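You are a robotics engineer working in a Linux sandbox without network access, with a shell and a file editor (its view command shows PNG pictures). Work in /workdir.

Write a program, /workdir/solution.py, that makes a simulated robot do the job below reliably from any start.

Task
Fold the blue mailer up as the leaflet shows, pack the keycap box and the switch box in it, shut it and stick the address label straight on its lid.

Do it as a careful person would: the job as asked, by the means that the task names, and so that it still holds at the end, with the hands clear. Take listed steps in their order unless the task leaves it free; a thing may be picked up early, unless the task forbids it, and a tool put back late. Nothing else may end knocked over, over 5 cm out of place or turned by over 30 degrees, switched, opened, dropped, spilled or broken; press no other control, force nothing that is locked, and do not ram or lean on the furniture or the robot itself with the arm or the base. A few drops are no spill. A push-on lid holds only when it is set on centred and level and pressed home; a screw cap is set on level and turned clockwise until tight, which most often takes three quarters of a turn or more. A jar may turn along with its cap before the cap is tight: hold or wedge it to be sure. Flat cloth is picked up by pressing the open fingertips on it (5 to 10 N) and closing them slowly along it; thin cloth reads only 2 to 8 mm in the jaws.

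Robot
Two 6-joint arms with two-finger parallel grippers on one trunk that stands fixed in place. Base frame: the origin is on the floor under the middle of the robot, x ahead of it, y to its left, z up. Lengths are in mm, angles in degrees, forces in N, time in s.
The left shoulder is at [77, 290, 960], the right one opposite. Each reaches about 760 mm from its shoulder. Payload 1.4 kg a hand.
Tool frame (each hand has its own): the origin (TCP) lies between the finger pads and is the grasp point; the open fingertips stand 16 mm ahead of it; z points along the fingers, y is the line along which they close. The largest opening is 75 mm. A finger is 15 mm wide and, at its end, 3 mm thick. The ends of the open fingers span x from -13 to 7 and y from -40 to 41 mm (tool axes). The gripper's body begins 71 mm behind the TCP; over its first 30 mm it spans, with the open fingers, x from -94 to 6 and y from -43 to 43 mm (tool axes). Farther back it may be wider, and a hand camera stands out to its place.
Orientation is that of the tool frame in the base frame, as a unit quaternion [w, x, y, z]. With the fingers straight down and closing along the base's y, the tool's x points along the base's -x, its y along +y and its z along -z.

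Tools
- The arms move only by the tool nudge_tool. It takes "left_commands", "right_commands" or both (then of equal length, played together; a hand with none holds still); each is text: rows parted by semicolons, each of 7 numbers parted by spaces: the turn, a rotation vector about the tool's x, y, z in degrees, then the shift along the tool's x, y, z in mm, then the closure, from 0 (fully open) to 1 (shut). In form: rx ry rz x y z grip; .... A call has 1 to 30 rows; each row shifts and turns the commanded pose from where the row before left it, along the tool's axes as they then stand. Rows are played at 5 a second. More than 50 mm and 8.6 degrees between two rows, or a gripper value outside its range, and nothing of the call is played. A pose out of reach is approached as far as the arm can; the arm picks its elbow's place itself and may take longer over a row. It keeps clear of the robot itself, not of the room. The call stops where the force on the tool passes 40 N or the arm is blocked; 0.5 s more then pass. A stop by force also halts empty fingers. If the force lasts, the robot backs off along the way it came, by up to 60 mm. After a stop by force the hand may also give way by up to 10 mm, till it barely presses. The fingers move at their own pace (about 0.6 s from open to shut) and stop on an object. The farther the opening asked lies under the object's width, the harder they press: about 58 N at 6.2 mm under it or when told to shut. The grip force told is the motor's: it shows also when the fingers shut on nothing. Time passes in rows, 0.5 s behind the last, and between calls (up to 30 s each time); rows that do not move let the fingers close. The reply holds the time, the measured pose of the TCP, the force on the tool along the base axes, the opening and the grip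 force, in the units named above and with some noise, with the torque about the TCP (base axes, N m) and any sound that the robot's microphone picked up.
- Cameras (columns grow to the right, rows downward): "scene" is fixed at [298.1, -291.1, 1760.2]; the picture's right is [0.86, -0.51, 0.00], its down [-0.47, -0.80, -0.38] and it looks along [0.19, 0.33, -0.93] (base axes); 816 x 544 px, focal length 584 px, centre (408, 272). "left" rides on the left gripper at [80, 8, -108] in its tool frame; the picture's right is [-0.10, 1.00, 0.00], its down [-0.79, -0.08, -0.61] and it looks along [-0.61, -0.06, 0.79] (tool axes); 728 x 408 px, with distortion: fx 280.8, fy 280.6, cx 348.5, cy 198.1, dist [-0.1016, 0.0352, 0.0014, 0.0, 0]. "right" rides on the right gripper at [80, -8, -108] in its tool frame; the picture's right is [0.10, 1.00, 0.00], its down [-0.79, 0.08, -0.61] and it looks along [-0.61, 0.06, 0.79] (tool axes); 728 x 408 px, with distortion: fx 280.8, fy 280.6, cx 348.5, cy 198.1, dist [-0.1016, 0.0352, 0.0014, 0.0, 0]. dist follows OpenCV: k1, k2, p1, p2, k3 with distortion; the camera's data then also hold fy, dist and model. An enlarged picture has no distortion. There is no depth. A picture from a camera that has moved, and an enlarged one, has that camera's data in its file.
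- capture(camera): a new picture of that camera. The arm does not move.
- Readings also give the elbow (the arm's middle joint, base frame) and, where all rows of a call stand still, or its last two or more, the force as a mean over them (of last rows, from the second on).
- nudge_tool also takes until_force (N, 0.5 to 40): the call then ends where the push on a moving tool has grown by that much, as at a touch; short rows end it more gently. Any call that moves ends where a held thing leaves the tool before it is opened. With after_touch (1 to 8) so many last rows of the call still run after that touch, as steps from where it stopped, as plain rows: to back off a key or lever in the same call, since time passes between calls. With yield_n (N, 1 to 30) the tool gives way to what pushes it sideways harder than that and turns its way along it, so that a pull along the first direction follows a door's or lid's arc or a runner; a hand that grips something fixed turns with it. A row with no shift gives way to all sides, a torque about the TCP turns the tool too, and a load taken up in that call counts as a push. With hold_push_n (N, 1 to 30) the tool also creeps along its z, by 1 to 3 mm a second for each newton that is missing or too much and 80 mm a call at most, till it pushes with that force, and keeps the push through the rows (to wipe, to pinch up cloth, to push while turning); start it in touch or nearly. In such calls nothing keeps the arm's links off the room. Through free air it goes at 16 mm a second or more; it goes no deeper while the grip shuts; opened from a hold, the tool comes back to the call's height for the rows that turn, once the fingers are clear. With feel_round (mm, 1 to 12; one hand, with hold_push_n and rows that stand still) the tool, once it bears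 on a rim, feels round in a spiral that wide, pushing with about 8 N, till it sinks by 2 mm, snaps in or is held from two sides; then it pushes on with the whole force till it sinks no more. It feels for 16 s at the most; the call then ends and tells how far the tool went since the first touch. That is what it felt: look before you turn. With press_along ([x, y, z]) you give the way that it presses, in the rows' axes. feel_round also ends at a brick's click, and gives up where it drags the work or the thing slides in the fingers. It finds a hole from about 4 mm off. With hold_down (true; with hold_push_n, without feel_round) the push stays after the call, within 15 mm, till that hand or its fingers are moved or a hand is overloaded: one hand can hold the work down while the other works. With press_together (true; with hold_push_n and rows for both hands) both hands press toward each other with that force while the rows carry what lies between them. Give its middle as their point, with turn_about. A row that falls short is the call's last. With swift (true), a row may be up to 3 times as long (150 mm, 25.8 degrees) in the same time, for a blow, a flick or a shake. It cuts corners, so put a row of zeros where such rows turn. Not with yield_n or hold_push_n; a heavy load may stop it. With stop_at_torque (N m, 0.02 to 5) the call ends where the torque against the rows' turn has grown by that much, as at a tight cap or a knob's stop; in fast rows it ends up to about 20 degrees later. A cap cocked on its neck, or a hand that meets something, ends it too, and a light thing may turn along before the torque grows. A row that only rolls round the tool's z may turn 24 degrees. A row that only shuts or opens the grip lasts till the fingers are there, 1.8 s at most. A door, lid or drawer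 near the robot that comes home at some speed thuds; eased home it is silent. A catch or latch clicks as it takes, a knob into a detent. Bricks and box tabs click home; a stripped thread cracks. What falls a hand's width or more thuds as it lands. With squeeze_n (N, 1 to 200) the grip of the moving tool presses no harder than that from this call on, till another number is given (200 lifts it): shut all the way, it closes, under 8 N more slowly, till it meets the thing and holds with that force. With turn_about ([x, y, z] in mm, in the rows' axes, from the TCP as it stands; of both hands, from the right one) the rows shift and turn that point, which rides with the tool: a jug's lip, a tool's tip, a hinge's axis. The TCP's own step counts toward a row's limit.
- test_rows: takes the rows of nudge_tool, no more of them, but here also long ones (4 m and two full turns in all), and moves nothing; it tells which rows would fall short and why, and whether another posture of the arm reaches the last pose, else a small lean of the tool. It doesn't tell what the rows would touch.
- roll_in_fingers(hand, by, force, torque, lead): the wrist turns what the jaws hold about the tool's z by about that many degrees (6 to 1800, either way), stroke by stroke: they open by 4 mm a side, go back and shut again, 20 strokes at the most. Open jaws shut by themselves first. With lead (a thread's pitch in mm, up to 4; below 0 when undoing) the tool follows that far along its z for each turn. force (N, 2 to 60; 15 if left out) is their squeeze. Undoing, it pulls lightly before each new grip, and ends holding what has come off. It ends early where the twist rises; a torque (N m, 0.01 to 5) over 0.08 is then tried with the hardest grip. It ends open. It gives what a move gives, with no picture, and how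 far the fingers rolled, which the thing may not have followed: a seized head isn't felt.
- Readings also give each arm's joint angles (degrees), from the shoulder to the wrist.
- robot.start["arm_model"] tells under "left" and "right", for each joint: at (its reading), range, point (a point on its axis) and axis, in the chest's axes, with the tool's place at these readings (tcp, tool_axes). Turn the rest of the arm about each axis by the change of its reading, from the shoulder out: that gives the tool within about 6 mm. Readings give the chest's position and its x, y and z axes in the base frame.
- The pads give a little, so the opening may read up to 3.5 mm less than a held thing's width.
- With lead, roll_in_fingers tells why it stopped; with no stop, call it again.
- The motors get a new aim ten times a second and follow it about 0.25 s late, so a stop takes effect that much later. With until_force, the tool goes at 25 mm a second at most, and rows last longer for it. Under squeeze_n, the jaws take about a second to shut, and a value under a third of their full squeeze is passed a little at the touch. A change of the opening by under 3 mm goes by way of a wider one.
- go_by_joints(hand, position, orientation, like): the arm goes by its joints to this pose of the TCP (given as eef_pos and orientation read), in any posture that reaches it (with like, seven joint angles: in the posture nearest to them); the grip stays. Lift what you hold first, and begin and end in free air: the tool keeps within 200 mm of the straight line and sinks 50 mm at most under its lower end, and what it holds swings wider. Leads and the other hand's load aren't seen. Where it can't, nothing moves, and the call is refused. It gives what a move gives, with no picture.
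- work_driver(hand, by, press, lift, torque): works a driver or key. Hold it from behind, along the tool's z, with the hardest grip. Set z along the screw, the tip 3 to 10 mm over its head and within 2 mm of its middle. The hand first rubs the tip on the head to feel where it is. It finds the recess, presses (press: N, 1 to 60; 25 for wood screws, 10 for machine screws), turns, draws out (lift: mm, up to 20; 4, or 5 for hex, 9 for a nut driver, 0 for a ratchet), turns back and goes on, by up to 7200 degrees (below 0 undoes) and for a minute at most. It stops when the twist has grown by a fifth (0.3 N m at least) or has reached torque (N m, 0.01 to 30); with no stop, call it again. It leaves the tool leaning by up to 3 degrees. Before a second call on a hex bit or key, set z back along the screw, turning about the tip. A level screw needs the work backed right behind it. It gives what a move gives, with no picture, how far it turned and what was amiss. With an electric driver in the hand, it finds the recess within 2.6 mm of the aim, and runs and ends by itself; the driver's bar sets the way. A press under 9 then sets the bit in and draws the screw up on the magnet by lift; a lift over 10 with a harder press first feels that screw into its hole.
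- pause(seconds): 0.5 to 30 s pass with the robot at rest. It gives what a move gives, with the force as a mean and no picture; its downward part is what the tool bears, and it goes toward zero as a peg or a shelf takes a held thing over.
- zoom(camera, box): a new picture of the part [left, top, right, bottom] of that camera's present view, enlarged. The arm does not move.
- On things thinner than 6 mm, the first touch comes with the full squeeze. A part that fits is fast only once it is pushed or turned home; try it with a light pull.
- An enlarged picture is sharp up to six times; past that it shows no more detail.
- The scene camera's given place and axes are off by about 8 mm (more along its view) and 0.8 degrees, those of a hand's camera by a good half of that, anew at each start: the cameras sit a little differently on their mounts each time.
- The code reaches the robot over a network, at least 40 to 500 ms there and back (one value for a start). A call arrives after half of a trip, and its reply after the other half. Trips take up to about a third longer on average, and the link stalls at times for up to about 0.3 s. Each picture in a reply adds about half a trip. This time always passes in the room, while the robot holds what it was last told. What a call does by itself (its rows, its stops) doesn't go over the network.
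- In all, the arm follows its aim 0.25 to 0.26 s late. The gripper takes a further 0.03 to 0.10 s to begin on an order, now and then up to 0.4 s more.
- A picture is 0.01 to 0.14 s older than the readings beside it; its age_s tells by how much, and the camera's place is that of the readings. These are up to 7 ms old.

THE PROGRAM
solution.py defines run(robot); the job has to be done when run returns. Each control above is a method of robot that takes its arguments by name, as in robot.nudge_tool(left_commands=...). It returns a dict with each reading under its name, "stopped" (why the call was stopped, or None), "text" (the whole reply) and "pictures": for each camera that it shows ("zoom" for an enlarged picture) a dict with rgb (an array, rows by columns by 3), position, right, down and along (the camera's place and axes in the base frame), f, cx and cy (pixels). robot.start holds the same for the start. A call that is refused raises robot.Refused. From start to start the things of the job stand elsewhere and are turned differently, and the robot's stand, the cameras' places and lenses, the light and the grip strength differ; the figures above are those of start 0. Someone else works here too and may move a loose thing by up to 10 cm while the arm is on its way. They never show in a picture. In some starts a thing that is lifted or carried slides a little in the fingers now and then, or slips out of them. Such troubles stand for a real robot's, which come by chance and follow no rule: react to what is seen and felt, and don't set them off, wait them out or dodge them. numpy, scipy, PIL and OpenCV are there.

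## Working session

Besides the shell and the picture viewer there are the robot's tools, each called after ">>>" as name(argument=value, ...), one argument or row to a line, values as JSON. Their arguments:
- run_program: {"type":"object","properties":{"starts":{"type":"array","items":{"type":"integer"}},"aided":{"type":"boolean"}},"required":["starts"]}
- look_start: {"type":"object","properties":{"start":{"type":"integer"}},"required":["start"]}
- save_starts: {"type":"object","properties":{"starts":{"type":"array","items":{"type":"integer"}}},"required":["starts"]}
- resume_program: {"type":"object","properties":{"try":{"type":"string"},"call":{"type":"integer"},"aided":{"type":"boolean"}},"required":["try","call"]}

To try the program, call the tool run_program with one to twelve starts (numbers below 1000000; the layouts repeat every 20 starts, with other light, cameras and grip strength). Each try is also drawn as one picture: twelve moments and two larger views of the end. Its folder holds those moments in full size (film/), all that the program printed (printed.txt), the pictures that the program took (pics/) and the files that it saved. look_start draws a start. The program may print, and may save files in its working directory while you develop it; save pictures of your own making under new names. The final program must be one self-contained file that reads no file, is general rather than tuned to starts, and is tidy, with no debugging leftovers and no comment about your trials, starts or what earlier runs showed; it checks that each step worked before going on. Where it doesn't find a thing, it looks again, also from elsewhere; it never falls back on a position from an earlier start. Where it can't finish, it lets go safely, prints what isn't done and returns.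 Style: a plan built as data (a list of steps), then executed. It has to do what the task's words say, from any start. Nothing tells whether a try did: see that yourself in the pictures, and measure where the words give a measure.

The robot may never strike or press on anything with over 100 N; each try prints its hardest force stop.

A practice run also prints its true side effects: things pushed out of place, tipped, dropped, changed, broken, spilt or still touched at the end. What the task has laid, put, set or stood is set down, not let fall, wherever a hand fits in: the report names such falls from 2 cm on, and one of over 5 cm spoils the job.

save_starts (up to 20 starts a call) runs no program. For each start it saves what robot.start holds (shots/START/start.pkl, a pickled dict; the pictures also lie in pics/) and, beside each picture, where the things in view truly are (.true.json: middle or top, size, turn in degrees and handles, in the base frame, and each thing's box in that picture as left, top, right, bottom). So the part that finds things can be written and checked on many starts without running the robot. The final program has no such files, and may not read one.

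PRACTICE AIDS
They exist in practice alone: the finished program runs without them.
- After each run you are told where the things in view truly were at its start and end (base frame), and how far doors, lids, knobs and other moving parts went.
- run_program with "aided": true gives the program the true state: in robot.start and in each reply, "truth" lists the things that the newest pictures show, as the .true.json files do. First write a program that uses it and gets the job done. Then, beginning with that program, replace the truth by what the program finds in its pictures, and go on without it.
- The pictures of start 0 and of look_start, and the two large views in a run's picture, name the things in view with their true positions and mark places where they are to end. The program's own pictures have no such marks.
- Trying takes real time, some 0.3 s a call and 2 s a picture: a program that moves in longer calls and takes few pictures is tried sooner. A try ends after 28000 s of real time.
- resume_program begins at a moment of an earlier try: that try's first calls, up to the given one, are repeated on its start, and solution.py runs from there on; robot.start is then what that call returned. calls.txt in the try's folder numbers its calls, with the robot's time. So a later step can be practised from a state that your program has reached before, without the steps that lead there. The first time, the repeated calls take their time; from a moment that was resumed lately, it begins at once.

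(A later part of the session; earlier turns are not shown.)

```bash
cd /workdir && cat src/motion.py src/strokes.py src/job.py; cat mk last; cat tmp/dev.py
```

```text
# ---------------------------------------------------------------- moving the arms

STIFFNESS = np.radians([80, 80, 80, 10, 10, 10])    # N m per degree of lag
JAWS = 75.0
TIP = np.array([0.5, 0, 16.0])


class Trouble(Exception):
    """A step didn't come out as it should."""


class Aim:
    """A true tool pose, the opening of the jaws and the force that the fingertips are to put on the world."""

    def __init__(self, T, opening=0.0, force=(0, 0, 0)):
        self.T, self.opening, self.force = T, opening, np.asarray(force, float)

    def toward(self, other, s):
        return Aim(blend(self.T, other.T, s), (1 - s) * self.opening + s * other.opening,
                   (1 - s) * self.force + s * other.force)

    def but(self, shift=(0, 0, 0), opening=None, force=(0, 0, 0)):
        return Aim(pose(p=shift) @ self.T, self.opening if opening is None else opening, force)


class Arm:
    """One arm's last reading, last aim and the pose that its motors were last told."""

    def __init__(self, side, reply):
        self.side = side
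        self.read(reply)
        self.aim = Aim(read_pose(reply, side), self.opening)
        self.halt(reply)

    def halt(self, reply):
        """After a stop, the motors are told to stay where the arm is."""
        self.told, self.aim = read_pose(reply, self.side), self.aim.but()
        self.wanted, self.sense, self.trim = self.q, np.zeros(6), np.zeros(6)

    def read(self, reply):
        self.q = inverse(self.side, read_pose(reply, self.side))[0]
        self.opening = reply[self.side + "_grip_width"]

    def row(self, aim, q):
        """The next row, led ahead of the joint readings q by what friction and the aim's force will take."""
        T, at, along = forward(self.side, q)
        self.sense = np.clip(self.sense + (q - self.wanted) / 0.12, -1, 1)
        friction = np.array([0.25, 0.2, 0.5, 0.5, 0.53, 0.47]) + (0, 0.06, 0, 0, 0, 0) * np.abs(gravity_torque(self.side, q))
        torque = np.cross(along, apply(T, TIP) - at) @ aim.force / 1000
        lead = q + self.sense * friction + self.trim + torque / STIFFNESS
        told = forward(self.side, np.clip(lead, JOINT_RANGE[:, 0] + (3, 3, 22, 3, 3, 3), JOINT_RANGE[:, 1] - 3))[0]
        step = inv(self.told) @ told
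        self.told, self.aim, self.wanted = told, aim, q
        return [*rotvec(step[:3, :3]), *step[:3, 3], np.clip(1 - aim.opening / JAWS, 0, 1)]


class Body:
    """Both arms, moved along true poses."""

    def __init__(self, robot):
        self.robot, self.belief = robot, Belief()
        self.arms = {side: Arm(side, robot.start) for side in SIGN}
        self.lenses = {name: View(picture) for name, picture in robot.start["pictures"].items()}
        self.mounts = {side: inv(self.arms[side].told) @ self.lenses[side].told for side in SIGN}
        self.heard = ""

    def tool(self, side):
        return self.belief.tool(side, self.arms[side].q)

    def take(self, reply):
        for arm in self.arms.values():
            arm.read(reply)
        self.heard += " ".join(line for line in reply["text"].splitlines() if "sound" in line or "click" in line)
        self.reply = reply

    def reset(self, side, T):
        """Go to a pose as it is read, which also makes the motors' aim known."""
        arm = self.arms[side]
        x, y, z, w = Rotation.from_matrix(T[:3, :3]).as_quat()
        self.take(self.robot.go_by_joints(hand=side, position=T[:3, 3].tolist(), orientation=[w, x, y, z]))
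        arm.told, arm.wanted, arm.sense = T, inverse(side, T)[0], np.zeros(6)
        arm.aim = Aim(self.belief.tool(side, arm.wanted), arm.aim.opening)

    def steps(self, side, aims, speed, by_joints):
        """The aims and joint readings, one for each row, along a way."""
        arm, out = self.arms[side], []
        last = Aim(self.belief.tool(side, arm.wanted), arm.aim.opening, arm.aim.force)
        last_q = arm.wanted
        for aim in aims:
            q = self.belief.joints(side, aim.T)
            D = inv(last.T) @ aim.T
            effort = max(np.linalg.norm(D[:3, 3]), 4 * np.linalg.norm(rotvec(D[:3, :3])), 4 * np.abs(q - last_q).max())
            count = int(max(effort / (0.2 * speed), np.linalg.norm(aim.force - last.force) / 5,
                            abs(aim.opening - last.opening) / min(25, 0.4 * speed))) + 1
            for s in np.arange(1, count + 1) / count:
                between = last.toward(aim, s)
                out.append((between, last_q + s * (q - last_q) if by_joints else self.belief.joints(side, between.T)))
            last, last_q = aim, q
        return out

    def play(self, steps, **options):
        """Send the rows. Card that folds between the jaws can end a call as if it had slipped; the rest is then sent anew."""
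        first, count = 0, max(map(len, steps.values()))
        while first < count:
            rows = {side: np.array([self.arms[side].row(*way[min(i, len(way) - 1)]) for i in range(first, min(count, first + 30))])
                    for side, way in steps.items()}
            every = np.concatenate(list(rows.values()))
            swift = np.linalg.norm(every[:, :3], axis=1).max() > 8.5 or np.linalg.norm(every[:, 3:6], axis=1).max() > 49
            commands = {side + "_commands": "; ".join(" ".join(f"{v:.4f}" for v in row) for row in table)
                        for side, table in rows.items()}
            reply = self.robot.nudge_tool(swift=bool(swift), **commands, **options)
            self.take(reply)
            why = reply["stopped"] or ("out of reach" if "short by" in reply["text"] else "")
            if why:
                for side in steps:
                    self.arms[side].halt(reply)
                if "left the tool" not in why:
                    raise Trouble(f"the arm was stopped ({why})")
            row = re.search(r"row (\d+)", why)
            first += int(row.group(1)) if row else 30

    def move(self, ways, speed=150.0, by_joints=False, **options):
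        """Take each named hand through its list of aims, both at once."""
        self.play({side: self.steps(side, aims, speed, by_joints) for side, aims in ways.items()}, **options)

    def balls(self, side, aim=None):
        aim = aim or self.arms[side].aim
        return arm_balls(side, inverse(side, aim.T)[0], aim.opening)

    def travel(self, side, aim, blocks, speed=300.0):
        """Take a hand to an aim through free air, round the blocks and the other arm."""
        now = self.arms[side].aim
        way = route(side, inverse(side, now.T)[0], inverse(side, aim.T)[0], {now.opening, aim.opening},
                    [TABLE] + TRUNK + blocks, self.balls(OTHER[side]))
        if way is None or clearance(self.balls(side, aim), [], self.balls(OTHER[side])) < 0:
            raise Trouble(f"there is no clear way for the {side} hand")
        stops = [Aim(forward(side, q)[0], aim.opening) for q in way[:-1] for _ in range(2)]
        self.move({side: stops + [aim]}, speed, by_joints=True)

    def settle(self, side, within=1.0):
        """Take out what friction has left between a free hand and its aim."""
        arm = self.arms[side]
        q = self.belief.joints(side, arm.aim.T)
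        for _ in range(3):
            if np.linalg.norm(apply(self.tool(side), TIP) - apply(arm.aim.T, TIP)) < within:
                break
            short = np.sign(q - arm.q) == np.sign(arm.sense)
            arm.trim = np.clip(np.where(short, arm.trim + (q - arm.q), 0), -1, 1)
            arm.wanted = arm.q
            self.play({side: [(arm.aim, q)]})
        arm.trim = np.zeros(6)

    def picture(self, name, points=None):
        """A new picture; with points, enlarged to just hold them."""
        if points is None:
            return View(self.robot.capture(camera=name)["pictures"][name])
        lens = self.lenses[name]
        camera = self.belief.camera(name, lens)() if name == "scene" else self.tool(name) @ self.mounts[name]
        pixels = lens.project(apply(inv(camera), points))
        half = lens.size / 2 * np.clip((np.ptp(pixels, axis=0) / lens.size).max(), 1 / 6, 1)
        middle = np.clip((pixels.min(0) + pixels.max(0)) / 2, half, lens.size - half)
        box = [int(round(v)) for v in (*(middle - half), *(middle + half))]
        return View(self.robot.zoom(camera=name, box=box)["pictures"]["zoom"])

    def camera(self, name, view):
        return self.belief.camera(name, view, None if name == "scene" else self.arms[name].q)()

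    def look(self, name, parts=tuple(PANELS), margin=25):
        """Update the belief from a picture of the mailer; gives the fit's score."""
        if name != "scene":
            return self.belief.see_mailer(name, self.picture(name), self.arms[name].q, parts)
        poses = panel_poses(self.belief.angles())
        points = np.concatenate([apply(self.belief.mailer() @ poses[part], EDGES[part][0][::8]) for part in PANELS])
        points = np.concatenate([points + shift for shift in np.r_[np.eye(3), -np.eye(3)] * margin])
        return self.belief.see_mailer(name, self.picture(name, points), None, parts)

    def see_fingertips(self, side):
        """Learn how the hand's camera sits from where it sees the open fingertips, with the blank behind them."""
        arm, mount = self.arms[side], self.mounts[side]
        frame = [(x, y, z) for x, z in ((20, 25), (-5, -15)) for y in (-58, 58)]
        view = self.picture(side, apply(self.tool(side), frame))
        tips = np.array([(5.6, s * (arm.opening / 2 + 1.0), 15.7) for s in (-1, 1)])
        guesses, behind = (view.project(apply(inv(mount), tips - (0, 0, back))) for back in (0, 20))
        found = [find_fingertip(view, guess, unit(guess - root)) for guess, root in zip(guesses, behind)]
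        if any(tip is None for tip in found):
            return False
        self.belief.observe(lambda x: (view.project(apply(inv(mount @ twist(self.belief.get(side + " mount", x))), tips))
                                       - found).ravel(), 0.15 * view.focal[0] / 150)
        return True


def facing(z, x):
    """The tool's axes with the fingers along z and the camera as near toward x as can be."""
    z = unit(z)
    x = unit(np.asarray(x, float) - z * (z @ x))
    return np.c_[x, np.cross(z, x), z]


def tip_at(point, R, tip=TIP):
    return pose(R, np.asarray(point, float) - R @ tip)


def parked(side):
    return pose(facing((0, 0, -1), (-1, -0.6 * SIGN[side], 0)), (250, 430 * SIGN[side], 1010))


# ---------------------------------------------------------------- strokes, in the mailer's frame
# They are written for the mailer's right half; hand() mirrors them for the left one.

def sin(degrees):
    return np.sin(np.radians(degrees))


def cos(degrees):
    return np.cos(np.radians(degrees))


def hand(side, point, stance, opening=0.0, finger=0, force=(0, 0, 0)):
    """The aim that puts a fingertip on a point.

    stance: where the camera points (0 to the front, 90 outward), the tilt toward finger +1, the lean toward the camera.
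    """
    azimuth, tilt, lean = stance
    mirror = np.array([-SIGN[side], 1, 1])
    camera, across, up = np.array([[sin(azimuth), -cos(azimuth), 0], [cos(azimuth), sin(azimuth), 0], [0, 0, 1]])
    tilted, closing = up * cos(tilt) + across * sin(tilt), across * cos(tilt) - up * sin(tilt)
    R = facing(-(tilted * cos(lean) + camera * sin(lean)) * mirror, (camera * cos(lean) - tilted * sin(lean)) * mirror)
    return Aim(tip_at((point - closing * finger * opening / 2) * mirror, R), opening, force * mirror)


def on(panel, u, v, angles, off=0.0):
    """Where a point of the flat blank comes to lie; off is its distance from the panel's middle, toward the outer face."""
    return apply(panel_poses(angles)[panel], (u, v, -off))


# ---------------------------------------------------------------- working at the mailer

class Bench(Body):
    """The robot at its table: moves that are given in the mailer's frame and keep clear of what stands there."""

    def __init__(self, robot):
        super().__init__(robot)
        self.things = {}

    def placed(self, aim, frame=None):
        frame = self.belief.frame() if frame is None else frame
        return Aim(frame @ aim.T, aim.opening, frame[:3, :3] @ aim.force)

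    def blocks(self):
        return list(self.things.values()) + panel_blocks(self.belief.mailer(), self.belief.angles())

    def margin(self, side, aims, partner=None, frame=None):
        """How much room (mm or degrees) a stroke has to the arm's limits, the things and the other hand's aim."""
        other = partner and self.balls(OTHER[side], self.placed(partner, frame))
        aims = [self.placed(aim, frame) for aim in aims]
        gaps = clearance(np.array([self.balls(side, aim) for aim in aims]), TRUNK + list(self.things.values()), other)
        return min(gaps.min(), min(inverse(side, aim.T)[1] for aim in aims) - 4)

    def reach(self, side, aim):
        self.travel(side, self.placed(aim), self.blocks())

    def stroke(self, side, aims, speed=80.0):
        self.move({side: [self.placed(aim) for aim in aims]}, speed)

    def hold(self, side, aim, force=14.0, above=25.0):
        """Press on the card; aim puts the fingertips on its upper face."""
        self.reach(side, aim.but((0, 0, above)))
        self.stroke(side, [aim.but((0, 0, 8)), aim.but((0, 0, 1.5)), aim.but((0, 0, 1.5), force=(0, 0, -force))])

    def release(self, side, above=25.0):
        aim = self.arms[side].aim
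        self.move({side: [aim.but(), aim.but((0, 0, above))]})

    def park(self, side):
        self.travel(side, Aim(parked(side), self.arms[side].aim.opening), self.blocks())

    def wait(self, seconds):
        self.take(self.robot.pause(seconds=seconds))
#!/bin/bash
cd /workdir; (for f in $(cat src/ORDER); do cat src/$f; done; cat tmp/dev.py "$@") > solution.py; python3 -m py_compile solution.py; date
#!/bin/bash
# show log of newest run, montage of pics whose number >= $1 into tmp/a.png
cd /workdir; d=$(ls -d runs/* | tail -1); echo $d; date; cat $d/log.txt | cut -c1-220
fs=$(ls $d/pics/*.png 2>/dev/null | grep -v "/000_" | tail -${1:-12}); [ -z "$fs" ] && fs=$d/film.png
python3 tmp/mont.py tmp/a.png ${2:-4} ${3:-400} $fs

# ---- development helpers
import pickle,time,os,sys
np.set_printoptions(suppress=True,linewidth=200,precision=1)
_out=open('log.txt','w')
def say(*a): print(*a,file=_out,flush=True)
SHORT={'front wall':'front','back wall':'back','lid':'lid','tuck flap':'tuck'}
for _s in SIGN:
    for _a,_b in [('front ear','front ear'),('back ear','back ear'),('lid wing','wing'),('outer wall','outer'),('wall top','top'),('inner wall','inner')]: SHORT[f'{_s} {_a}']=f'{_s} {_b}'
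def abbr(n): return ''.join(w[0] for w in n.split()).upper() if ' ' in n else n
class Spy:
    def __init__(self,robot,n=0):
        self.r=robot;self.n=n;self.start=robot.start;self.Refused=robot.Refused;self.truth={};self.t=0;self.fresh={}
        for t in robot.start.get('truth',[]): self.truth[t['name']]=t
    def __getattr__(self,k):
        f=getattr(self.r,k)
        def g(**kw):
            self.n+=1
            r=f(**kw);self.t=r.get('t',self.t)
            if r.get('pictures'):
                self.fresh={t['name']:t for t in r.get('truth',[])};self.truth.update(self.fresh)
            odd=[l for l in r['text'].splitlines() if k in('nudge_tool','go_by_joints','pause') and not l.startswith(('t:','left_','right_','chest','left joints allow','right joints allow','stops so far'))]
            if odd: say('   !',self.n,k,odd)
            return r
        return g
    def angles(self):
        A={SHORT[n[12:]]:t['now'] for n,t in self.fresh.items() if n[12:] in SHORT};m=self.fresh.get('blue mailer')
        for n,t in self.fresh.items():
            if n.endswith(' ear') and m and n.split()[3] not in A:
                s,w=n.split()[2:4];v=rot((0,0,-m['yaw']))@t['axis']*SIGN[s]*(1 if w=='back' else -1);A[w]=np.degrees(np.arctan2(v[2],v[1]*(1 if w=='back' else -1)))
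        return A
def peek(b,label='',w=230):
    M=b.belief.frame()
    b.picture('scene',apply(M,[(-w,-w*.55,0),(w,-w*.55,0),(-w,w*.75,0),(w,w*.75,0)]))
    m=b.robot.fresh.get('blue mailer',{})
    say('peek',b.robot.n,'t',b.robot.t,label,m.get('centre'),m.get('yaw'),m.get('tilt'),' '.join(f'{abbr(k)}={v:.0f}' for k,v in sorted(b.robot.angles().items()) if abs(v)>.6))
def where(b,side,label=''):
    M=inv(b.belief.frame());a=b.arms[side]
    say('  ',side,label,'aim',apply(M@a.aim.T,TIP),'is',apply(M@b.tool(side),TIP),'lag',inverse(side,a.told)[0]-a.q,'F',M[:3,:3]@b.reply[side+'_wrist_force'],'w',a.opening)
def save(b,name):
    r=b.robot;b.robot=None;pickle.dump((r.n,b.__dict__ if False else dump(b)),open(f'ck_{name}.pkl','wb'));b.robot=r;say('CHECKPOINT',name,'call',r.n,'t',r.t)
def dump(o):
    if type(o).__name__ in CLS(): return ('@',type(o).__name__,{k:dump(v) for k,v in o.__dict__.items()})
    if isinstance(o,dict): return {k:dump(v) for k,v in o.items()}
    if isinstance(o,list): return [dump(v) for v in o]
    return o
def CLS(): return {k:v for k,v in globals().items() if isinstance(v,type) and k in('Body','Bench','Block','Job','Arm','Aim','Belief','View')}
def undump(o):
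    if isinstance(o,tuple) and len(o)==3 and isinstance(o[0],str) and o[0]=='@':
        c=CLS()[o[1]];x=c.__new__(c);x.__dict__.update({k:undump(v) for k,v in o[2].items()});return x
    if isinstance(o,dict): return {k:undump(v) for k,v in o.items()}
    if isinstance(o,list): return [undump(v) for v in o]
    return o
def load(robot,run,name):
    n,d=pickle.load(open(f'/workdir/runs/{run}/ck_{name}.pkl','rb'));b=undump(d);b.robot=Spy(robot,n);return b
sd=lambda a:np.sin(np.radians(a));cd=lambda a:np.cos(np.radians(a))
def go(b,speed=150,by_joints=False,**ways):
    M=b.belief.frame()
    b.move({s:[Aim(M@a.T,a.opening,M[:3,:3]@a.force) for a in w] for s,w in ways.items()},speed,by_joints)
def press(side,x,y,st,F=15,w=0): return [hand(side,(x,y,z),st,w,0,(0,0,f)) for z,f in((10,0),(3,0),(3,-F))]
L,R='left','right'
def low(b,side):
    T=inv(b.belief.frame())@b.tool(side);w=b.arms[side].opening
    P=apply(T,[(x,s*w/2,16) for x in(-5,6) for s in(-1,1)]);return P[P[:,2].argmin()]
def calibrate(robot):
    b=Bench(Spy(robot));B=b.belief
    for s in SIGN: b.reset(s,parked(s))
    v=b.picture('scene');m,sc=find_blank(v,v.told)
    B.expect('mailer',m,(8,8,3));b.look('scene')
    M=B.mailer()
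    for s in SIGN:
        foot=CHAIN[s][0][0]
        for k,(h,lean,side,roll) in enumerate([(50,25,0,0),(110,10,0,-70),(100,15,0,70),(70,45,0,0),(80,15,30,20),(80,15,-30,-20)]):
            p=apply(M,(0,10,h));out=unit((p-foot)*(1,1,0));ac=np.cross((0,0,1),out)
            z=unit(np.tan(np.radians(lean))*out+np.tan(np.radians(side))*ac-(0,0,1))
            Rr=facing(z,-out)@rot((0,0,roll))
            if k==0:
                ray=Rr@unit((-75,0,124));p=apply(M,(0,20,0))-ray*h/-ray[2]
            b.move({s:[Aim(tip_at(p,Rr),75)]},350,True)
            if k==0: b.see_fingertips(s)
            b.look(s)
        b.move({s:[Aim(parked(s),0)]},350,True)
    save(b,'cal');return b
def lift(b,side,h=25,speed=150):
    a=b.arms[side].aim;b.move({side:[a.but(),a.but((0,0,h))]},speed)
def wait(b,s): b.take(b.robot.pause(seconds=s))

def true_things(b):
    for n in('keycap box','switch box','label feeder','address label'):
        t=b.robot.truth.get(n)
        if t: b.things[n]=Block(pose(rot((0,0,t['yaw'])),t['centre']),t['size'])
def sync(b,label='',w=200):
    peek(b,label,w)
    for k,v in b.robot.angles().items(): b.belief.expect(k,v,1)
def upgrade(b):
    o=b.belief;n=Belief();ix=np.concatenate([n.index[k] for k in o.index]);n.x[ix]=o.x;n.P[np.ix_(ix,ix)]=o.P;b.belief=n;b.__class__=Bench;b.things={}
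    import json
    for t in json.load(open('/workdir/shots/10/pics/000_scene.true.json'))['things']: b.robot.truth.setdefault(t['name'],t)
    true_things(b);return b
def hpeek(b,side,label='',w=60):
    b.picture(side,apply(b.tool(side),[(x,y,z) for x,z in((25,30),(-15,-15)) for y in(-w,w)]))
    m=b.robot.fresh.get('blue mailer',{})
    say('hpeek',b.robot.n,'t',b.robot.t,label,'w',b.arms[side].opening,m.get('centre'),m.get('yaw'),m.get('tilt'),' '.join(f'{abbr(k)}={v:.0f}' for k,v in sorted(b.robot.angles().items()) if abs(v)>.6))
def rows(b,side,aims,**k): b.play({side:[(a,b.belief.joints(side,a.T)) for a in map(b.placed,aims)]},**k)
def cmp(b,label=''):
    m=b.robot.fresh.get('blue mailer',{});A=b.robot.angles();B=b.belief
    say('cmp',b.robot.n,'t',b.robot.t,label,B.get('mailer'),m.get('centre'),m.get('yaw'),m.get('tilt'),' '.join(f'{abbr(k)}={v:.0f}/{A.get(k,np.nan):.0f}' for k,v in B.angles().items() if abs(v)>1.5 or abs(A.get(k,0))>1.5))
```

```bash
cd /workdir && cat tmp/p1.py && echo ------- && cat tmp/p2.py && echo ------- && cat tmp/p3.py
```

```text
def nips(b,side,crease,x,az,tmax,hold=7):
    B=b.belief;hy=PANELS[crease][1][1];d,r={'front':(1,56.6),'tuck':(-1,50)}[crease];f=d*round(sin(az))
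    def N(a,t,w,g,F=13,z=0):
        aim=hand(side,(x,hy+d*a,1.5+z),(az,f*d*d*t*(1),0),w,f,(0,0,-F));aim.opening=g;return aim
    for k in range(6):
        al=B.get(crease)[0];c=r*cos(al);a=min(75-c-5.5-3*(al>8),15);t0=-3 if al<4 else -1
        if k==0: b.reach(side,N(a,t0,75,75,0,30));b.look(side);cmp(b,'pre')
        b.stroke(side,[N(a,t0,75,75,0,20),N(a,t0,75,75,0,6),N(a,t0,75,75,0,1),N(a,t0,75,75)],100)
        rows(b,side,[N(a-3,t0,c+a-3,0)]*3,squeeze_n=8);w0=b.arms[side].opening
        if al<30 and w0<c-8: say('missed',w0);w=w0;guess=al
        else:
            rows(b,side,[N((a-3)*max(0,1-1.5*s)+1,tmax*s,(c+(a-3)*max(0,1-1.5*s))*(1-s*.5*(al>33)),0,min(13,17-11*s)) for s in np.arange(1,7)/6]);w=b.arms[side].opening
            rows(b,side,[N(1,tmax,w,0,5)]*3);w2=b.arms[side].opening;hpeek(b,side,(k,w0,w,w2));w=w2
            if w<8 and al>25:
                wait(b,hold);hpeek(b,side);b.stroke(side,[N(1,0,w,0,3)],150);b.stroke(side,[N(14,0,40,40,0,6),N(14,0,40,40,0,65)],150)
                B.expect(crease,.6*(90+tmax),8);B.loosen('mailer',(6,6,3));b.look(side);cmp(b,'done');return
            guess=.5*(tmax+np.degrees(np.arccos(min(1,w/r)))) if w>8 else al+5
            b.stroke(side,[N(8,tmax-10,75,75,0,8)],200)
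        b.stroke(side,[N(a,0,75,75,0,30)],200)
        B.expect(crease,guess,8);B.loosen('mailer',(6,6,3));b.look(side);cmp(b,k)
def drag(b,side,to):
    B=b.belief;b.hold(side,hand(side,(10,5,1.5),(90,0,0),70),12,62)
    a=b.arms[side].aim;D=pose(rot((0,0,to[2])),(*to[:2],741.45))@inv(B.frame());T=D@a.T;F=unit((T-a.T)[:3,3])*6.5-(0,0,12)
    b.move({side:[Aim(a.T,a.opening,F),Aim(T,a.opening,F),Aim(T,a.opening,(0,0,-10))]},80);b.release(side,40)
    B.expect('mailer',to,(10,10,4));b.look('scene');cmp(b,'dragged')
-------

def ear_way(which,wall,top=143):
    s={'back':1,'front':-1}[which];out=[];angs=[]
    for a in (-22,0,25,50,75,100,125,top):
        A={which:wall,'right '+which+' ear':a};k=max(a,0)/top
        st=(0,42+14*k,15+10*k) if s>0 else (0,35+15*k,15-5*k)
        out.append((on('right '+which+' ear',110,s*72,A,4),st));angs.append(min(140,max(a,0)))
    return out,angs
def lid_grip(side,back,lid,w=0,x=56,lean=57,F=(0,0,0)):
    return hand(side,on('lid',x,160,{'back':back,'lid':lid}),(90,90-back-lid,lean),w,0,F)
def flap(side,al,be,tilt,w=None,y=-8,lean=38,u=179):
    A={'right outer':al,'right top':min(.7*be,90),'right inner':be-min(.7*be,90)};p=on('right inner',u,y,A,2.5)
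    if w is None: w=(82.5-p[0])/cos(tilt)
    return hand(side,p,(0,tilt,min(lean,15+al/4)),w,-1),{k.replace('right',side):v for k,v in A.items()}
ROLL=[(20,0,52,0),(40,0,52,0),(60,0,48,0),(78,0,42,0),(90,0,40,10),(90,25,36,30),(90,50,32,42),(90,75,28),(90,100,24),(90,125,18),(90,150,10),(90,170,3)]
def rolled(side,a,deg,up=0):
    s=-SIGN[side];return Aim(pose(p=(0,0,up))@hinge((s*80.25,0,0),(0,s,0),deg)@a.T,a.opening)
def tipped(x,z,deg=10,up=3): return apply(hinge((-80.25,0,0),(0,-1,0),deg),(x,-5,z))+(0,0,up)
def grip_lid(b,o):
    bk=b.belief.get('back')[0];a=lid_grip(o,bk,0,40);s=-SIGN[o]
    b.reach(o,a.but((s*75,5,30)));b.stroke(o,[a],100);b.settle(o)
    rows(b,o,[a.but(opening=w) for w in(26,12,0,0,0)],squeeze_n=50);hpeek(b,o,'grip')
def ear(b,side,which,hold=5):
    B=b.belief;w,an=ear_way(which,B.get(which)[0]);A=[hand(side,p,st) for p,st in w];out=-SIGN[side]
    b.reach(side,A[0].but((out*35,0,30)));b.stroke(side,A,100);wait(b,hold);hpeek(b,side,which)
    b.stroke(side,[A[6],A[5],A[4],A[3],A[3].but((out*30,0,40))],150);B.expect(f'{side} {which} ear',80,5);hpeek(b,side,'off')
def front_push(b,side,x=25):
    A=[hand(side,on('front',x,-94,{'front':a},4),(90,-24,25),force=np.array([0,sin(a),cos(a)])*(2*(a>80)+2.5*(a>140))) for a in(55,75,95,115,135,155)]
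    b.reach(side,A[0].but((0,0,45)));b.stroke(side,A,100);wait(b,6);hpeek(b,side,'front')
    rows(b,side,[A[1]]);b.stroke(side,[A[0].but((0,0,45))],150);b.belief.expect('front',84,2);hpeek(b,side);assert b.robot.angles()['front']>81
def carry(b,o,to,aim):
    B=b.belief;B.x[B.index['mailer']]=to;b.stroke(o,[aim.but(),aim])
def side_up(b,side):
    o=OTHER[side];U=lambda x,z,t=52:hand(side,tipped(x,z),(0,t,20))
    b.reach(side,U(222,-8));b.stroke(o,[rolled(o,lid_grip(o,80,0),10,3)])
    b.stroke(side,[U(215,-27),U(178,-24),U(178,-10)]);hpeek(b,side,'under',100)
    b.stroke(o,[lid_grip(o,80,0)])
    b.stroke(side,[flap(side,*r)[0] for r in ROLL[1:4]]);hpeek(b,side,'up',100)
    b.stroke(o,[lid_grip(o,89,11,F=(0,0,-.5))])
def side_over(b,side):
    b.stroke(side,[flap(side,*r)[0] for r in ROLL[4:9]],60);hpeek(b,side,'100',90)
    b.stroke(side,[flap(side,*r)[0] for r in ROLL[9:]],60);hpeek(b,side,'170',90)
    a=hand(side,(77,-8,22),(0,0,38),12)
    for q in(20,50): rows(b,side,[a.but(opening=0)]*4,squeeze_n=q);hpeek(b,side,('squeezed',q))
    b.stroke(side,[a.but(opening=30),a.but((0,-15,60),30)]);b.stroke(OTHER[side],[lid_grip(OTHER[side],85,0)]);hpeek(b,side,'let go',130);say(b.heard)
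    save(b,'s'+side[0])

def back_push(b,side):
    P=lambda a,l,f:lid_grip(side,a,l,F=np.array([0,-sin(a),cos(a)])*f)
    b.stroke(side,[P(95,3,1.6),P(115,0,1.6),P(135,-3,2),P(155,-9,3)],100);wait(b,6);hpeek(b,side,'back');where(b,side)
    b.stroke(side,[P(135,-3,1),P(110,0,1),P(88,0,0)],350);b.belief.expect('back',88,2)
    a=P(88,0,0).but(opening=40);b.stroke(side,[a,a.but((-SIGN[side]*75,0,30),40)],150);hpeek(b,side,'free')

def wall_grip(side,wall,w=0,F=(0,0,0)): return hand(side,on('front',42,-80.5,{'front':wall}),(90,wall-90,30),w,0,F)
def pinch_way(side,wall):
    return [hand(side,on('front',x,-74,{'front':wall},-d),(90,wall-90,40),w,1) for x,d,w in((108,-18,46),(108,2,46),(102,20,46),(88,31,46),(72,32,46),(58,26,46),(52,17,46))]
def ear_pinch(b,side):
    B=b.belief;A=pinch_way(side,B.get('front')[0]);s=-SIGN[side]
    b.reach(side,A[0].but((s*25,0,40)));b.stroke(side,A[:3],60);hpeek(b,side,'half');where(b,side);b.stroke(side,A[3:],60);hpeek(b,side,'round');where(b,side)
    a=hand(side,on('front',52,-74,{'front':B.get('front')[0]},-2),(90,B.get('front')[0]-90,40),0)
    rows(b,side,[A[-1].toward(a,k) for k in(.2,.4,.6,.8,1,1,1)],squeeze_n=10);hpeek(b,side,'pinched')
    a=a.toward(A[-1],.6);b.stroke(side,[a,a.but((s*35,0,55))],150);B.expect(side+' front ear',92,5);hpeek(b,side,'off',100)

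def ears_grip(side,z=10,w=0,F=0): return hand(side,(76,17,z),(0,0,45),w,0,(0,0,-F))
def grip_ears(b,side):
    a=ears_grip(side,20,34).but((SIGN[side]*3,0,0))
    b.reach(side,a.but((0,-20,60)));b.stroke(side,[a.but((0,0,25)),a],100);b.settle(side);hpeek(b,side,'around',90)
    rows(b,side,[ears_grip(side,20,w) for w in(22,10,0,0,0,0)],squeeze_n=6);peek(b,'light',150)
    b.stroke(side,[ears_grip(side,11,0,4),ears_grip(side,10,0,9)],40);wait(b,1);peek(b,'down',150);where(b,side)
    rows(b,side,[ears_grip(side,10,0,9)]*4,squeeze_n=50);hpeek(b,side,'hard',90)

def ear_aims(side,which,wall,top=155):
    s={'back':1,'front':-1}[which];out=[];angs=[];name=f'right {which} ear'
    for a in (-25,0,25,50,75,100,125,top):
        A={which:wall+(a>0)*(s>0)*3*max(cos(a),-.3),name:a};k=max(a,0)/top
        st=(0,48+10*k,30+5*k) if s>0 else (0,48+4*k,20-8*k)
        p=on(name,109,s*65,A,4);n=on(name,109,s*65,A,3)-p
        out.append(hand(side,p,st,force=n*(a>0)*1.0));angs.append({which:A[which],name.replace('right',side):max(a,0)})
    return out,angs
def ear(b,side,which,hold=4):
    B=b.belief;A,an=ear_aims(side,which,B.get(which)[0]);out=-SIGN[side]
    b.reach(side,A[0].but((out*35,0,30)));b.stroke(side,A,80);wait(b,hold);hpeek(b,side,which);where(b,side)
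    b.stroke(side,[a.but() for a in A[6:2:-1]]+[A[3].but((out*30,0,40))],150);B.expect(f'{side} {which} ear',90,5);hpeek(b,side,'off')

def grip_wall(b,o):
    a=wall_grip(o,b.belief.get('front')[0],34);s=-SIGN[o]
    b.reach(o,a.but((s*25,-6,50)));b.stroke(o,[a],100);b.settle(o)
    rows(b,o,[a.but(opening=w) for w in(22,10,0,0,0)],squeeze_n=50);hpeek(b,o,'grip')

def side_over(b,side):
    b.stroke(side,[flap(side,*r)[0] for r in ROLL[4:]],60)
    a=hand(side,(76,0,11),(0,0,35),24);b.stroke(side,[a.but((SIGN[side]*4,0,0))],60);hpeek(b,side,'low',90);where(b,side)
    for q in(20,50,200):
        rows(b,side,[a.but(opening=0)]*6,squeeze_n=q);hpeek(b,side,('squeezed',q))
        if b.heard: break
        rows(b,side,[a.but(opening=b.arms[side].opening+5)]*2)
    say(b.heard);b.heard='';save(b,'s'+side[0])

def side_grip(side,z=9,w=0,F=0): return hand(side,(76.5,16,z),(0,0,47),w,0,(0,0,-F))
def side_over(b,side):
    b.stroke(side,[flap(side,*r)[0] for r in ROLL[4:]]+[side_grip(side,21,22).but((SIGN[side]*4,0,0))],60);hpeek(b,side,'low',90);where(b,side)
    rows(b,side,[side_grip(side,21)]*6,squeeze_n=60);peek(b,'squeezed',150);say(b.arms[side].opening)
    rows(b,side,[side_grip(side,21)]*2,squeeze_n=7)
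    for z,F in((15,3),(10,8),(9,13)):
        b.stroke(side,[side_grip(side,z,0,F)],40);hpeek(b,side,(z,F));where(b,side)
    say(b.heard);b.heard='';save(b,'s'+side[0])

def side_up2(b,side,g):
    o=OTHER[side];U=lambda x,z,t=52:hand(side,tipped(x,z),(0,t,20))
    b.reach(side,U(222,-8));b.stroke(o,[g.but(),rolled(o,g,10,3)])
    b.stroke(side,[U(215,-27),U(178,-24),U(178,-10)]);hpeek(b,side,'under',100)
    b.stroke(o,[g.but(),g])
    b.stroke(side,[flap(side,*r)[0] for r in ROLL[1:4]]);hpeek(b,side,'up',100)

def frame_at(site): return pose(rot((0,0,site[2])),(site[0],site[1],TABLE_Z+CARD/2))
def best_site(b,work,enough=18):
    now=b.belief.get('mailer');P=panel_poses(b.belief.angles())
    card=np.concatenate([apply(P[n],EDGES[n][0][::8]) for n in PANELS]);things=list(b.things.values())
    def gaps(site):
        F=frame_at(site);yield min(k.distance(apply(F,card)).min() for k in things)
        for side,aims,partner in work:
            for a in aims: yield b.margin(side,[a],partner,F)
    sites=[now]+[np.array(s,float) for s in np.mgrid[290:481:15,-120:211:15,-120:-59:7.5].reshape(3,-1).T]
    cost=lambda s:np.linalg.norm((s-now)*(1,1,3))/25
    best=(-99,now)
    for s in sorted(sites,key=cost):
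        m=enough-cost(s)
        if m<best[0]: break
        for g in gaps(s):
            m=min(m,g-cost(s))
            if m<best[0]: break
        else: best=(m,s)
    say('site',best[1],round(best[0]+cost(best[1])));return best[1]
def side_work(side): return [hand(side,tipped(x,z),(0,52,20)) for x,z in((222,-8),(215,-27))]+[flap(side,*r)[0] for r in ROLL[1::3]]+[side_grip(side)]
-------

def leave_side(b,side):
    b.stroke(side,[side_grip(side,12),side_grip(side,14,30),side_grip(side,80,30).but((0,-25,0))],120)
def pack(b,side,name,lean):
    t=b.robot.truth[name];F=frame_at((*t['centre'][:2],t['yaw']));w=t['size'][0];del b.things[name]
    a=max((hand(R,(0,2,6),(az,0,lean),70) for az in(0,180)),key=lambda a:b.margin(side,[a],None,F));a=b.placed(a,F)
    b.travel(side,a.but((0,0,45)),b.blocks());b.move({side:[a]},100);b.settle(side);hpeek(b,side,'at',80)
    b.play({side:[(a.but(opening=0),b.belief.joints(side,a.T))]*6},squeeze_n=14);b.move({side:[a.but((0,0,70),0)]});hpeek(b,side,'up',80)
    p=hand(side,(26,1,8),(0,0,33));b.reach(side,p.but((0,-8,85)));b.stroke(side,[p.but((0,-2,50)),p.but((0,0,4)),p.but(force=(0,0,-4))],80);hpeek(b,side,'down',80);where(b,side)
    b.stroke(side,[p.but(),p.but(opening=w+9),p.but((0,-5,75),w+9)],150);hpeek(b,side,'out',120);say(b.robot.fresh.get(name))
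```

```bash
cd /workdir && for f in e25 e26 e27 e28 e29 off geo2; do echo "--- $f"; cat tmp/$f.py; done; ls runs | tail -30
```

```text
--- e25

def run(robot):
    b=load(robot,'047_start10','p');B=b.belief
    G=lambda y,z,t,w=0,F=(0,0,0):hand(L,(20,y,z),(90,-t,5),w,0,F)
    A=lambda th,t,P=0:G(50.5+154.2*cos(th)-8*sin(t),154.2*sin(th)+8*cos(t),t,0,(0,P*cos(th)-sin(th),P*sin(th)+cos(th)))
    b.stroke(L,[A(th,18) for th in(10,25,45)]+[A(th,18,.5) for th in(60,75,92)],100)
    b.stroke(L,[A(th,th-88,1) for th in(105,120)]+[A(130,36,1.2),A(140,41,1.5),A(150,43,1.5)],100);wait(b,10);hpeek(b,R);where(b,L);say(b.robot.fresh.get('blue mailer right back ear'))
    b.stroke(L,[A(th,t).but() for th,t in((120,42),(100,32),(88,25))],150);a=A(88,25).but(opening=30);b.stroke(L,[a,a.but((0,-25,55))],150)
    hpeek(b,R);assert b.robot.angles().get('back',80)>77;b.release(R,60);b.park(R);b.park(L)
    for k,v in dict(back=80,front=75,tuck=25,lid=0).items(): B.expect(k,v,3)
    B.loosen('mailer',(8,8,3));b.look('scene');cmp(b);save(b,'b')
    side,o=L,R
    grip_wall(b,o);b.stroke(o,[wall_grip(o,88)]);carry(b,o,(395,85,-90),wall_grip(o,88,F=(0,0,-4)));B.expect('front',88,1)
    ear(b,side,'back');ear(b,side,'front');save(b,'e')
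    side_up(b,L);save(b,'u');side_over(b,L)
--- e26

def run(robot):
    b=load(robot,'054_start10','b');B=b.belief
    side,o=L,R
    grip_wall(b,o);b.stroke(o,[wall_grip(o,88)]);carry(b,o,(395,85,-90),wall_grip(o,88,F=(0,0,-4)));B.expect('front',88,1)
    ear(b,side,'front')
    side_up(b,L);save(b,'u');side_over(b,L)
--- e27

def run(robot):
    b=load(robot,'054_start10','b');B=b.belief;B.expect('back',80,1)
    side,o=L,R
    b.hold(R,hand(R,(124,-15,2.5),(0,32,25)),12,62);front_push(b,L,15);grip_lid(b,L);back_push(b,L);b.release(R,62);save(b,'f')
    b.stroke(L,[lid_grip(L,88,0).but((-95,0,30),0)])
    grip_lid(b,o);carry(b,o,(392,108,-90),lid_grip(o,88,0))
    ear(b,side,'back');ear(b,side,'front');save(b,'e')
--- e28

def wall_grip(side,wall,w=0,F=(0,0,0)): return hand(side,on('front',42,-80.5,{'front':wall}),(90,wall-90,30),w,0,F)
def run(robot):
    b=load(robot,'054_start10','u');B=b.belief;side,o=L,R
    b.stroke(side,[flap(side,*r,y=-5,lean=20)[0] for r in ROLL[4:]],60);hpeek(b,side,'170',90)
    P=lambda y,z,l,w,F=0:hand(side,(77,y,z),(0,0,l),w,0,(0,0,-F))
    b.stroke(side,[P(-5,22,20,13),P(20,18,47,13)],60);hpeek(b,side,'lean',90);where(b,side)
    for z,F in((12,0),(9,4),(8,10),(7,16)):
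        b.stroke(side,[P(20,z,47,13,F)],60);hpeek(b,side,(z,F),90);where(b,side)
    rows(b,side,[P(20,7,47,0,16)]*4,squeeze_n=10);hpeek(b,side,'sq',90);say(b.heard)
    b.stroke(side,[P(20,9,47,0),P(20,9,47,30),P(0,70,47,30)]);hpeek(b,side,'off',130);save(b,'s')
--- e29

def run(robot):
    b=load(robot,'068_start10','sr');B=b.belief
    import json
    for t in json.load(open('/workdir/shots/10/pics/000_scene.true.json'))['things']: b.robot.truth.setdefault(t['name'],t)
    for k,v in {'back':89,'lid':0,'right outer':90,'right top':80,'right inner':100,'right front ear':90}.items(): B.expect(k,v,1)
    g=side_grip(L,11,0,5);leave_side(b,R);b.park(R);carry(b,L,(375,100,-90),g);leave_side(b,L);b.park(L);B.loosen('mailer',(8,8,3));b.look('scene');cmp(b)
    pack(b,L,'keycap box',35);b.park(L);pack(b,R,'switch box',30);b.park(R);peek(b,'',130);save(b,'p')
    t=b.robot.truth['address label'];F=pose(rot((0,0,t['yaw'])),t['centre'])
    for p,st in(((0,-60,15),(90,-55,10)),((20,-70,0),(90,-50,45))):
        b.travel(R,b.placed(hand(R,p,st,30),F),b.blocks());b.picture(R,apply(F,[(x,y,0) for x in(-45,45) for y in(-60,50)]))
--- off
exec(open('/workdir/tmp/geo2.py').read())
_cwd=os.getcwd();os.chdir('/tmp');exec(open('/workdir/tmp/dev.py').read());os.chdir(_cwd)
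class Fake: start={};Refused=Exception
def ck(run,name): return load(Fake(),run,name)
def show(b,side,aims,partner=None,angles=None,frame=None,lim=4):
    for i,a in enumerate(aims):
        A=b.belief.angles() if angles is None else {**b.belief.angles(),**(angles[i] if isinstance(angles,list) else angles)}
        p=b.placed(a,frame);bl=b.balls(side,p)
        print(side[0],apply(a.T,TIP).round().astype(int),'ik',int(inverse(side,p.T)[1]),'trunk',int(clearance(bl,TRUNK)),'things',int(clearance(bl,list(b.things.values()))),
          'wrist',int(min((k.distance(bl[-13:])-RADII[-13:]).min() for k in panel_blocks(b.belief.frame() if frame is None else frame,A))),'arms',int(clearance(bl,[],b.balls(OTHER[side],b.placed(partner,frame)))) if partner else '',' '.join(f'{abbr(k)}:{v[0]}{v[1]}' for k,v in gaps(a.T,a.opening,A,lim).items()))
--- geo2
exec(open('/workdir/tmp/lib.py').read())
from scipy.spatial import ConvexHull,cKDTree
sd=lambda a:np.sin(np.radians(a));cd=lambda a:np.cos(np.radians(a))
FING=[(0,-5,2),(10,-14,3.6),(28,-30,6.5),(46,-46,14.5),(60,-62,21),(68,-92,23.5),(76,-92,23.5)]
def boxp(x,y,d): return np.array([(a,b,16-c) for a in x for b in y for c in d],float)
import functools
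@functools.lru_cache(None)
def pieces(w):
    out=[]
    for s in(-1,1):
        for a,b in zip(FING,FING[1:]):
            out.append((f'f{s}d{b[0]}',np.array([(x,s*(w/2+y),16-d) for d,x0,t in(a,b) for x in(x0,6) for y in(0,t)])))
    out+=[('body',boxp((-94,6),(-43,43),(76,117))),('cyl',boxp((-73,-15),(-29,29),(117,212))),('stalk',boxp((0,80),(-10,10),(112,128))),('cam',boxp((68,94),(-20,20),(112,138)))]
    return [(n,p,np.unique(ConvexHull(p).equations.round(5),axis=0)) for n,p in out]
def sdf(T,w,P):
    L=apply(inv(T),P);best=(1e9,'',None)
    for n,p,e in pieces(round(w)):
        d=(L@e[:,:3].T+e[:,3]).max(1);i=d.argmin()
        if d[i]<best[0]: best=(d[i],n,P[i])
    return best
def grid(outline,st=2.):
    o=np.array(outline,np.float32);lo,hi=o.min(0),o.max(0)
    g=[(x,y,0) for x in np.arange(lo[0],hi[0],st) for y in np.arange(lo[1],hi[1],st) if cv2.pointPolygonTest(o,(float(x),float(y)),False)>=0]
    return np.r_[g,edge_samples([outline],1.)[0][::2]*(1,1,0)]
GRID={n:grid(p[3]) for n,p in PANELS.items()}
def gaps(T,w,angles,lim=8):
    out={}
    for n,P in panel_poses(angles).items():
        d,pc,p=sdf(T,w,apply(P,GRID[n]))
        if d-1.45<lim: out[n]=(round(d-1.45,1),pc,p.round().astype(int).tolist())
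    z,n=min((apply(T,p)[:,2].min()+1.45,n) for n,p,e in pieces(round(w)))
    if z<lim: out['table']=(round(z,1),n)
    return out
def Mp(x,y,yaw): return pose(rot((0,0,yaw)),(x,y,741.45))
POSES=[Mp(330,20,-90),Mp(330,100,-90),Mp(380,20,-90),Mp(380,100,-90)]
@functools.lru_cache(None)
def cloud(w):
    P=np.concatenate([a+(b-a)*np.linspace(0,1,5)[:,None] for n,p,e in pieces(w) for a in p for b in p])
    return np.unique(P.round(),axis=0)
def armcloud(side,T,w):
    q=inverse(side,T)[0];_,at,ax=forward(side,q)
    ball=np.array([unit(v) for v in np.random.default_rng(0).normal(size=(40,3))])
    return np.concatenate([apply(T,cloud(round(w)))]+[at[3]+(at[2]-at[3])*t+ball*42 for t in np.linspace(0,1,8)]+[at[3]+(at[4]-at[3])*t+ball*42 for t in (.5,1)])
def check(side,a,angles={},other=None,poses=POSES,lim=5):
    ms=[inverse(side,M@a.T) for M in poses];bd=[];aa=[]
    for M in poses:
        P=armcloud(side,M@a.T,a.opening);bd.append(np.maximum(P[:,0]-175,P[:,2]-900).min())
        if other is not None: aa.append(armgap(side,M@a.T,a.opening,M@other.T,other.opening))
    print(side[0],apply(a.T,TIP).round().astype(int),'ik',np.int32([m[1] for m in ms]),'q456',np.int32(ms[0][0][3:]),'body',int(min(bd)),'arms',np.int32(np.min(aa,0)) if aa else '',' '.join(f'{k}:{v[0]}{v[1]}' for k,v in gaps(a.T,a.opening,angles,lim).items()))

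def links(side,T):
    q=inverse(side,T)[0];_,at,ax=forward(side,q);ln=lambda a,b:a+(b-a)*np.linspace(0,1,20)[:,None]
    return np.r_[ln(at[2],at[3]),ln(at[3],at[4])],ln(at[4],apply(T,(-44,0,-85)))
def armgap(side,T,w,T2,w2):
    o='left' if side=='right' else 'right';a,b=links(side,T);c,d=links(o,T2);D=lambda p,q:cKDTree(p).query(q)[0].min()
    return D(apply(T,cloud(round(w))),apply(T2,cloud(round(w2)))),min(D(a,c),D(a,d),D(b,c))-155
L,R='left','right'
def mg(side,a,M,o=None):
    q,m=inverse(side,M@a.T);ob=None if o is None else arm_balls(OTHER[side],inverse(OTHER[side],M@o.T)[0],o.opening)
    return int(m),int(clearance(arm_balls(side,q,a.opening),TRUNK,ob))
040_start10
041_start10
042_start10
043_start10
044_start10
045_start10
046_start10
047_start10
048_start10
049_start10
050_start10
051_start10
052_start10
053_start10
054_start10
055_start10
056_start10
057_start10
058_start10
059_start10
060_start10
061_start10
062_start10
063_start10
064_start10
065_start10
066_start10
067_start10
068_start10
069_start10
```

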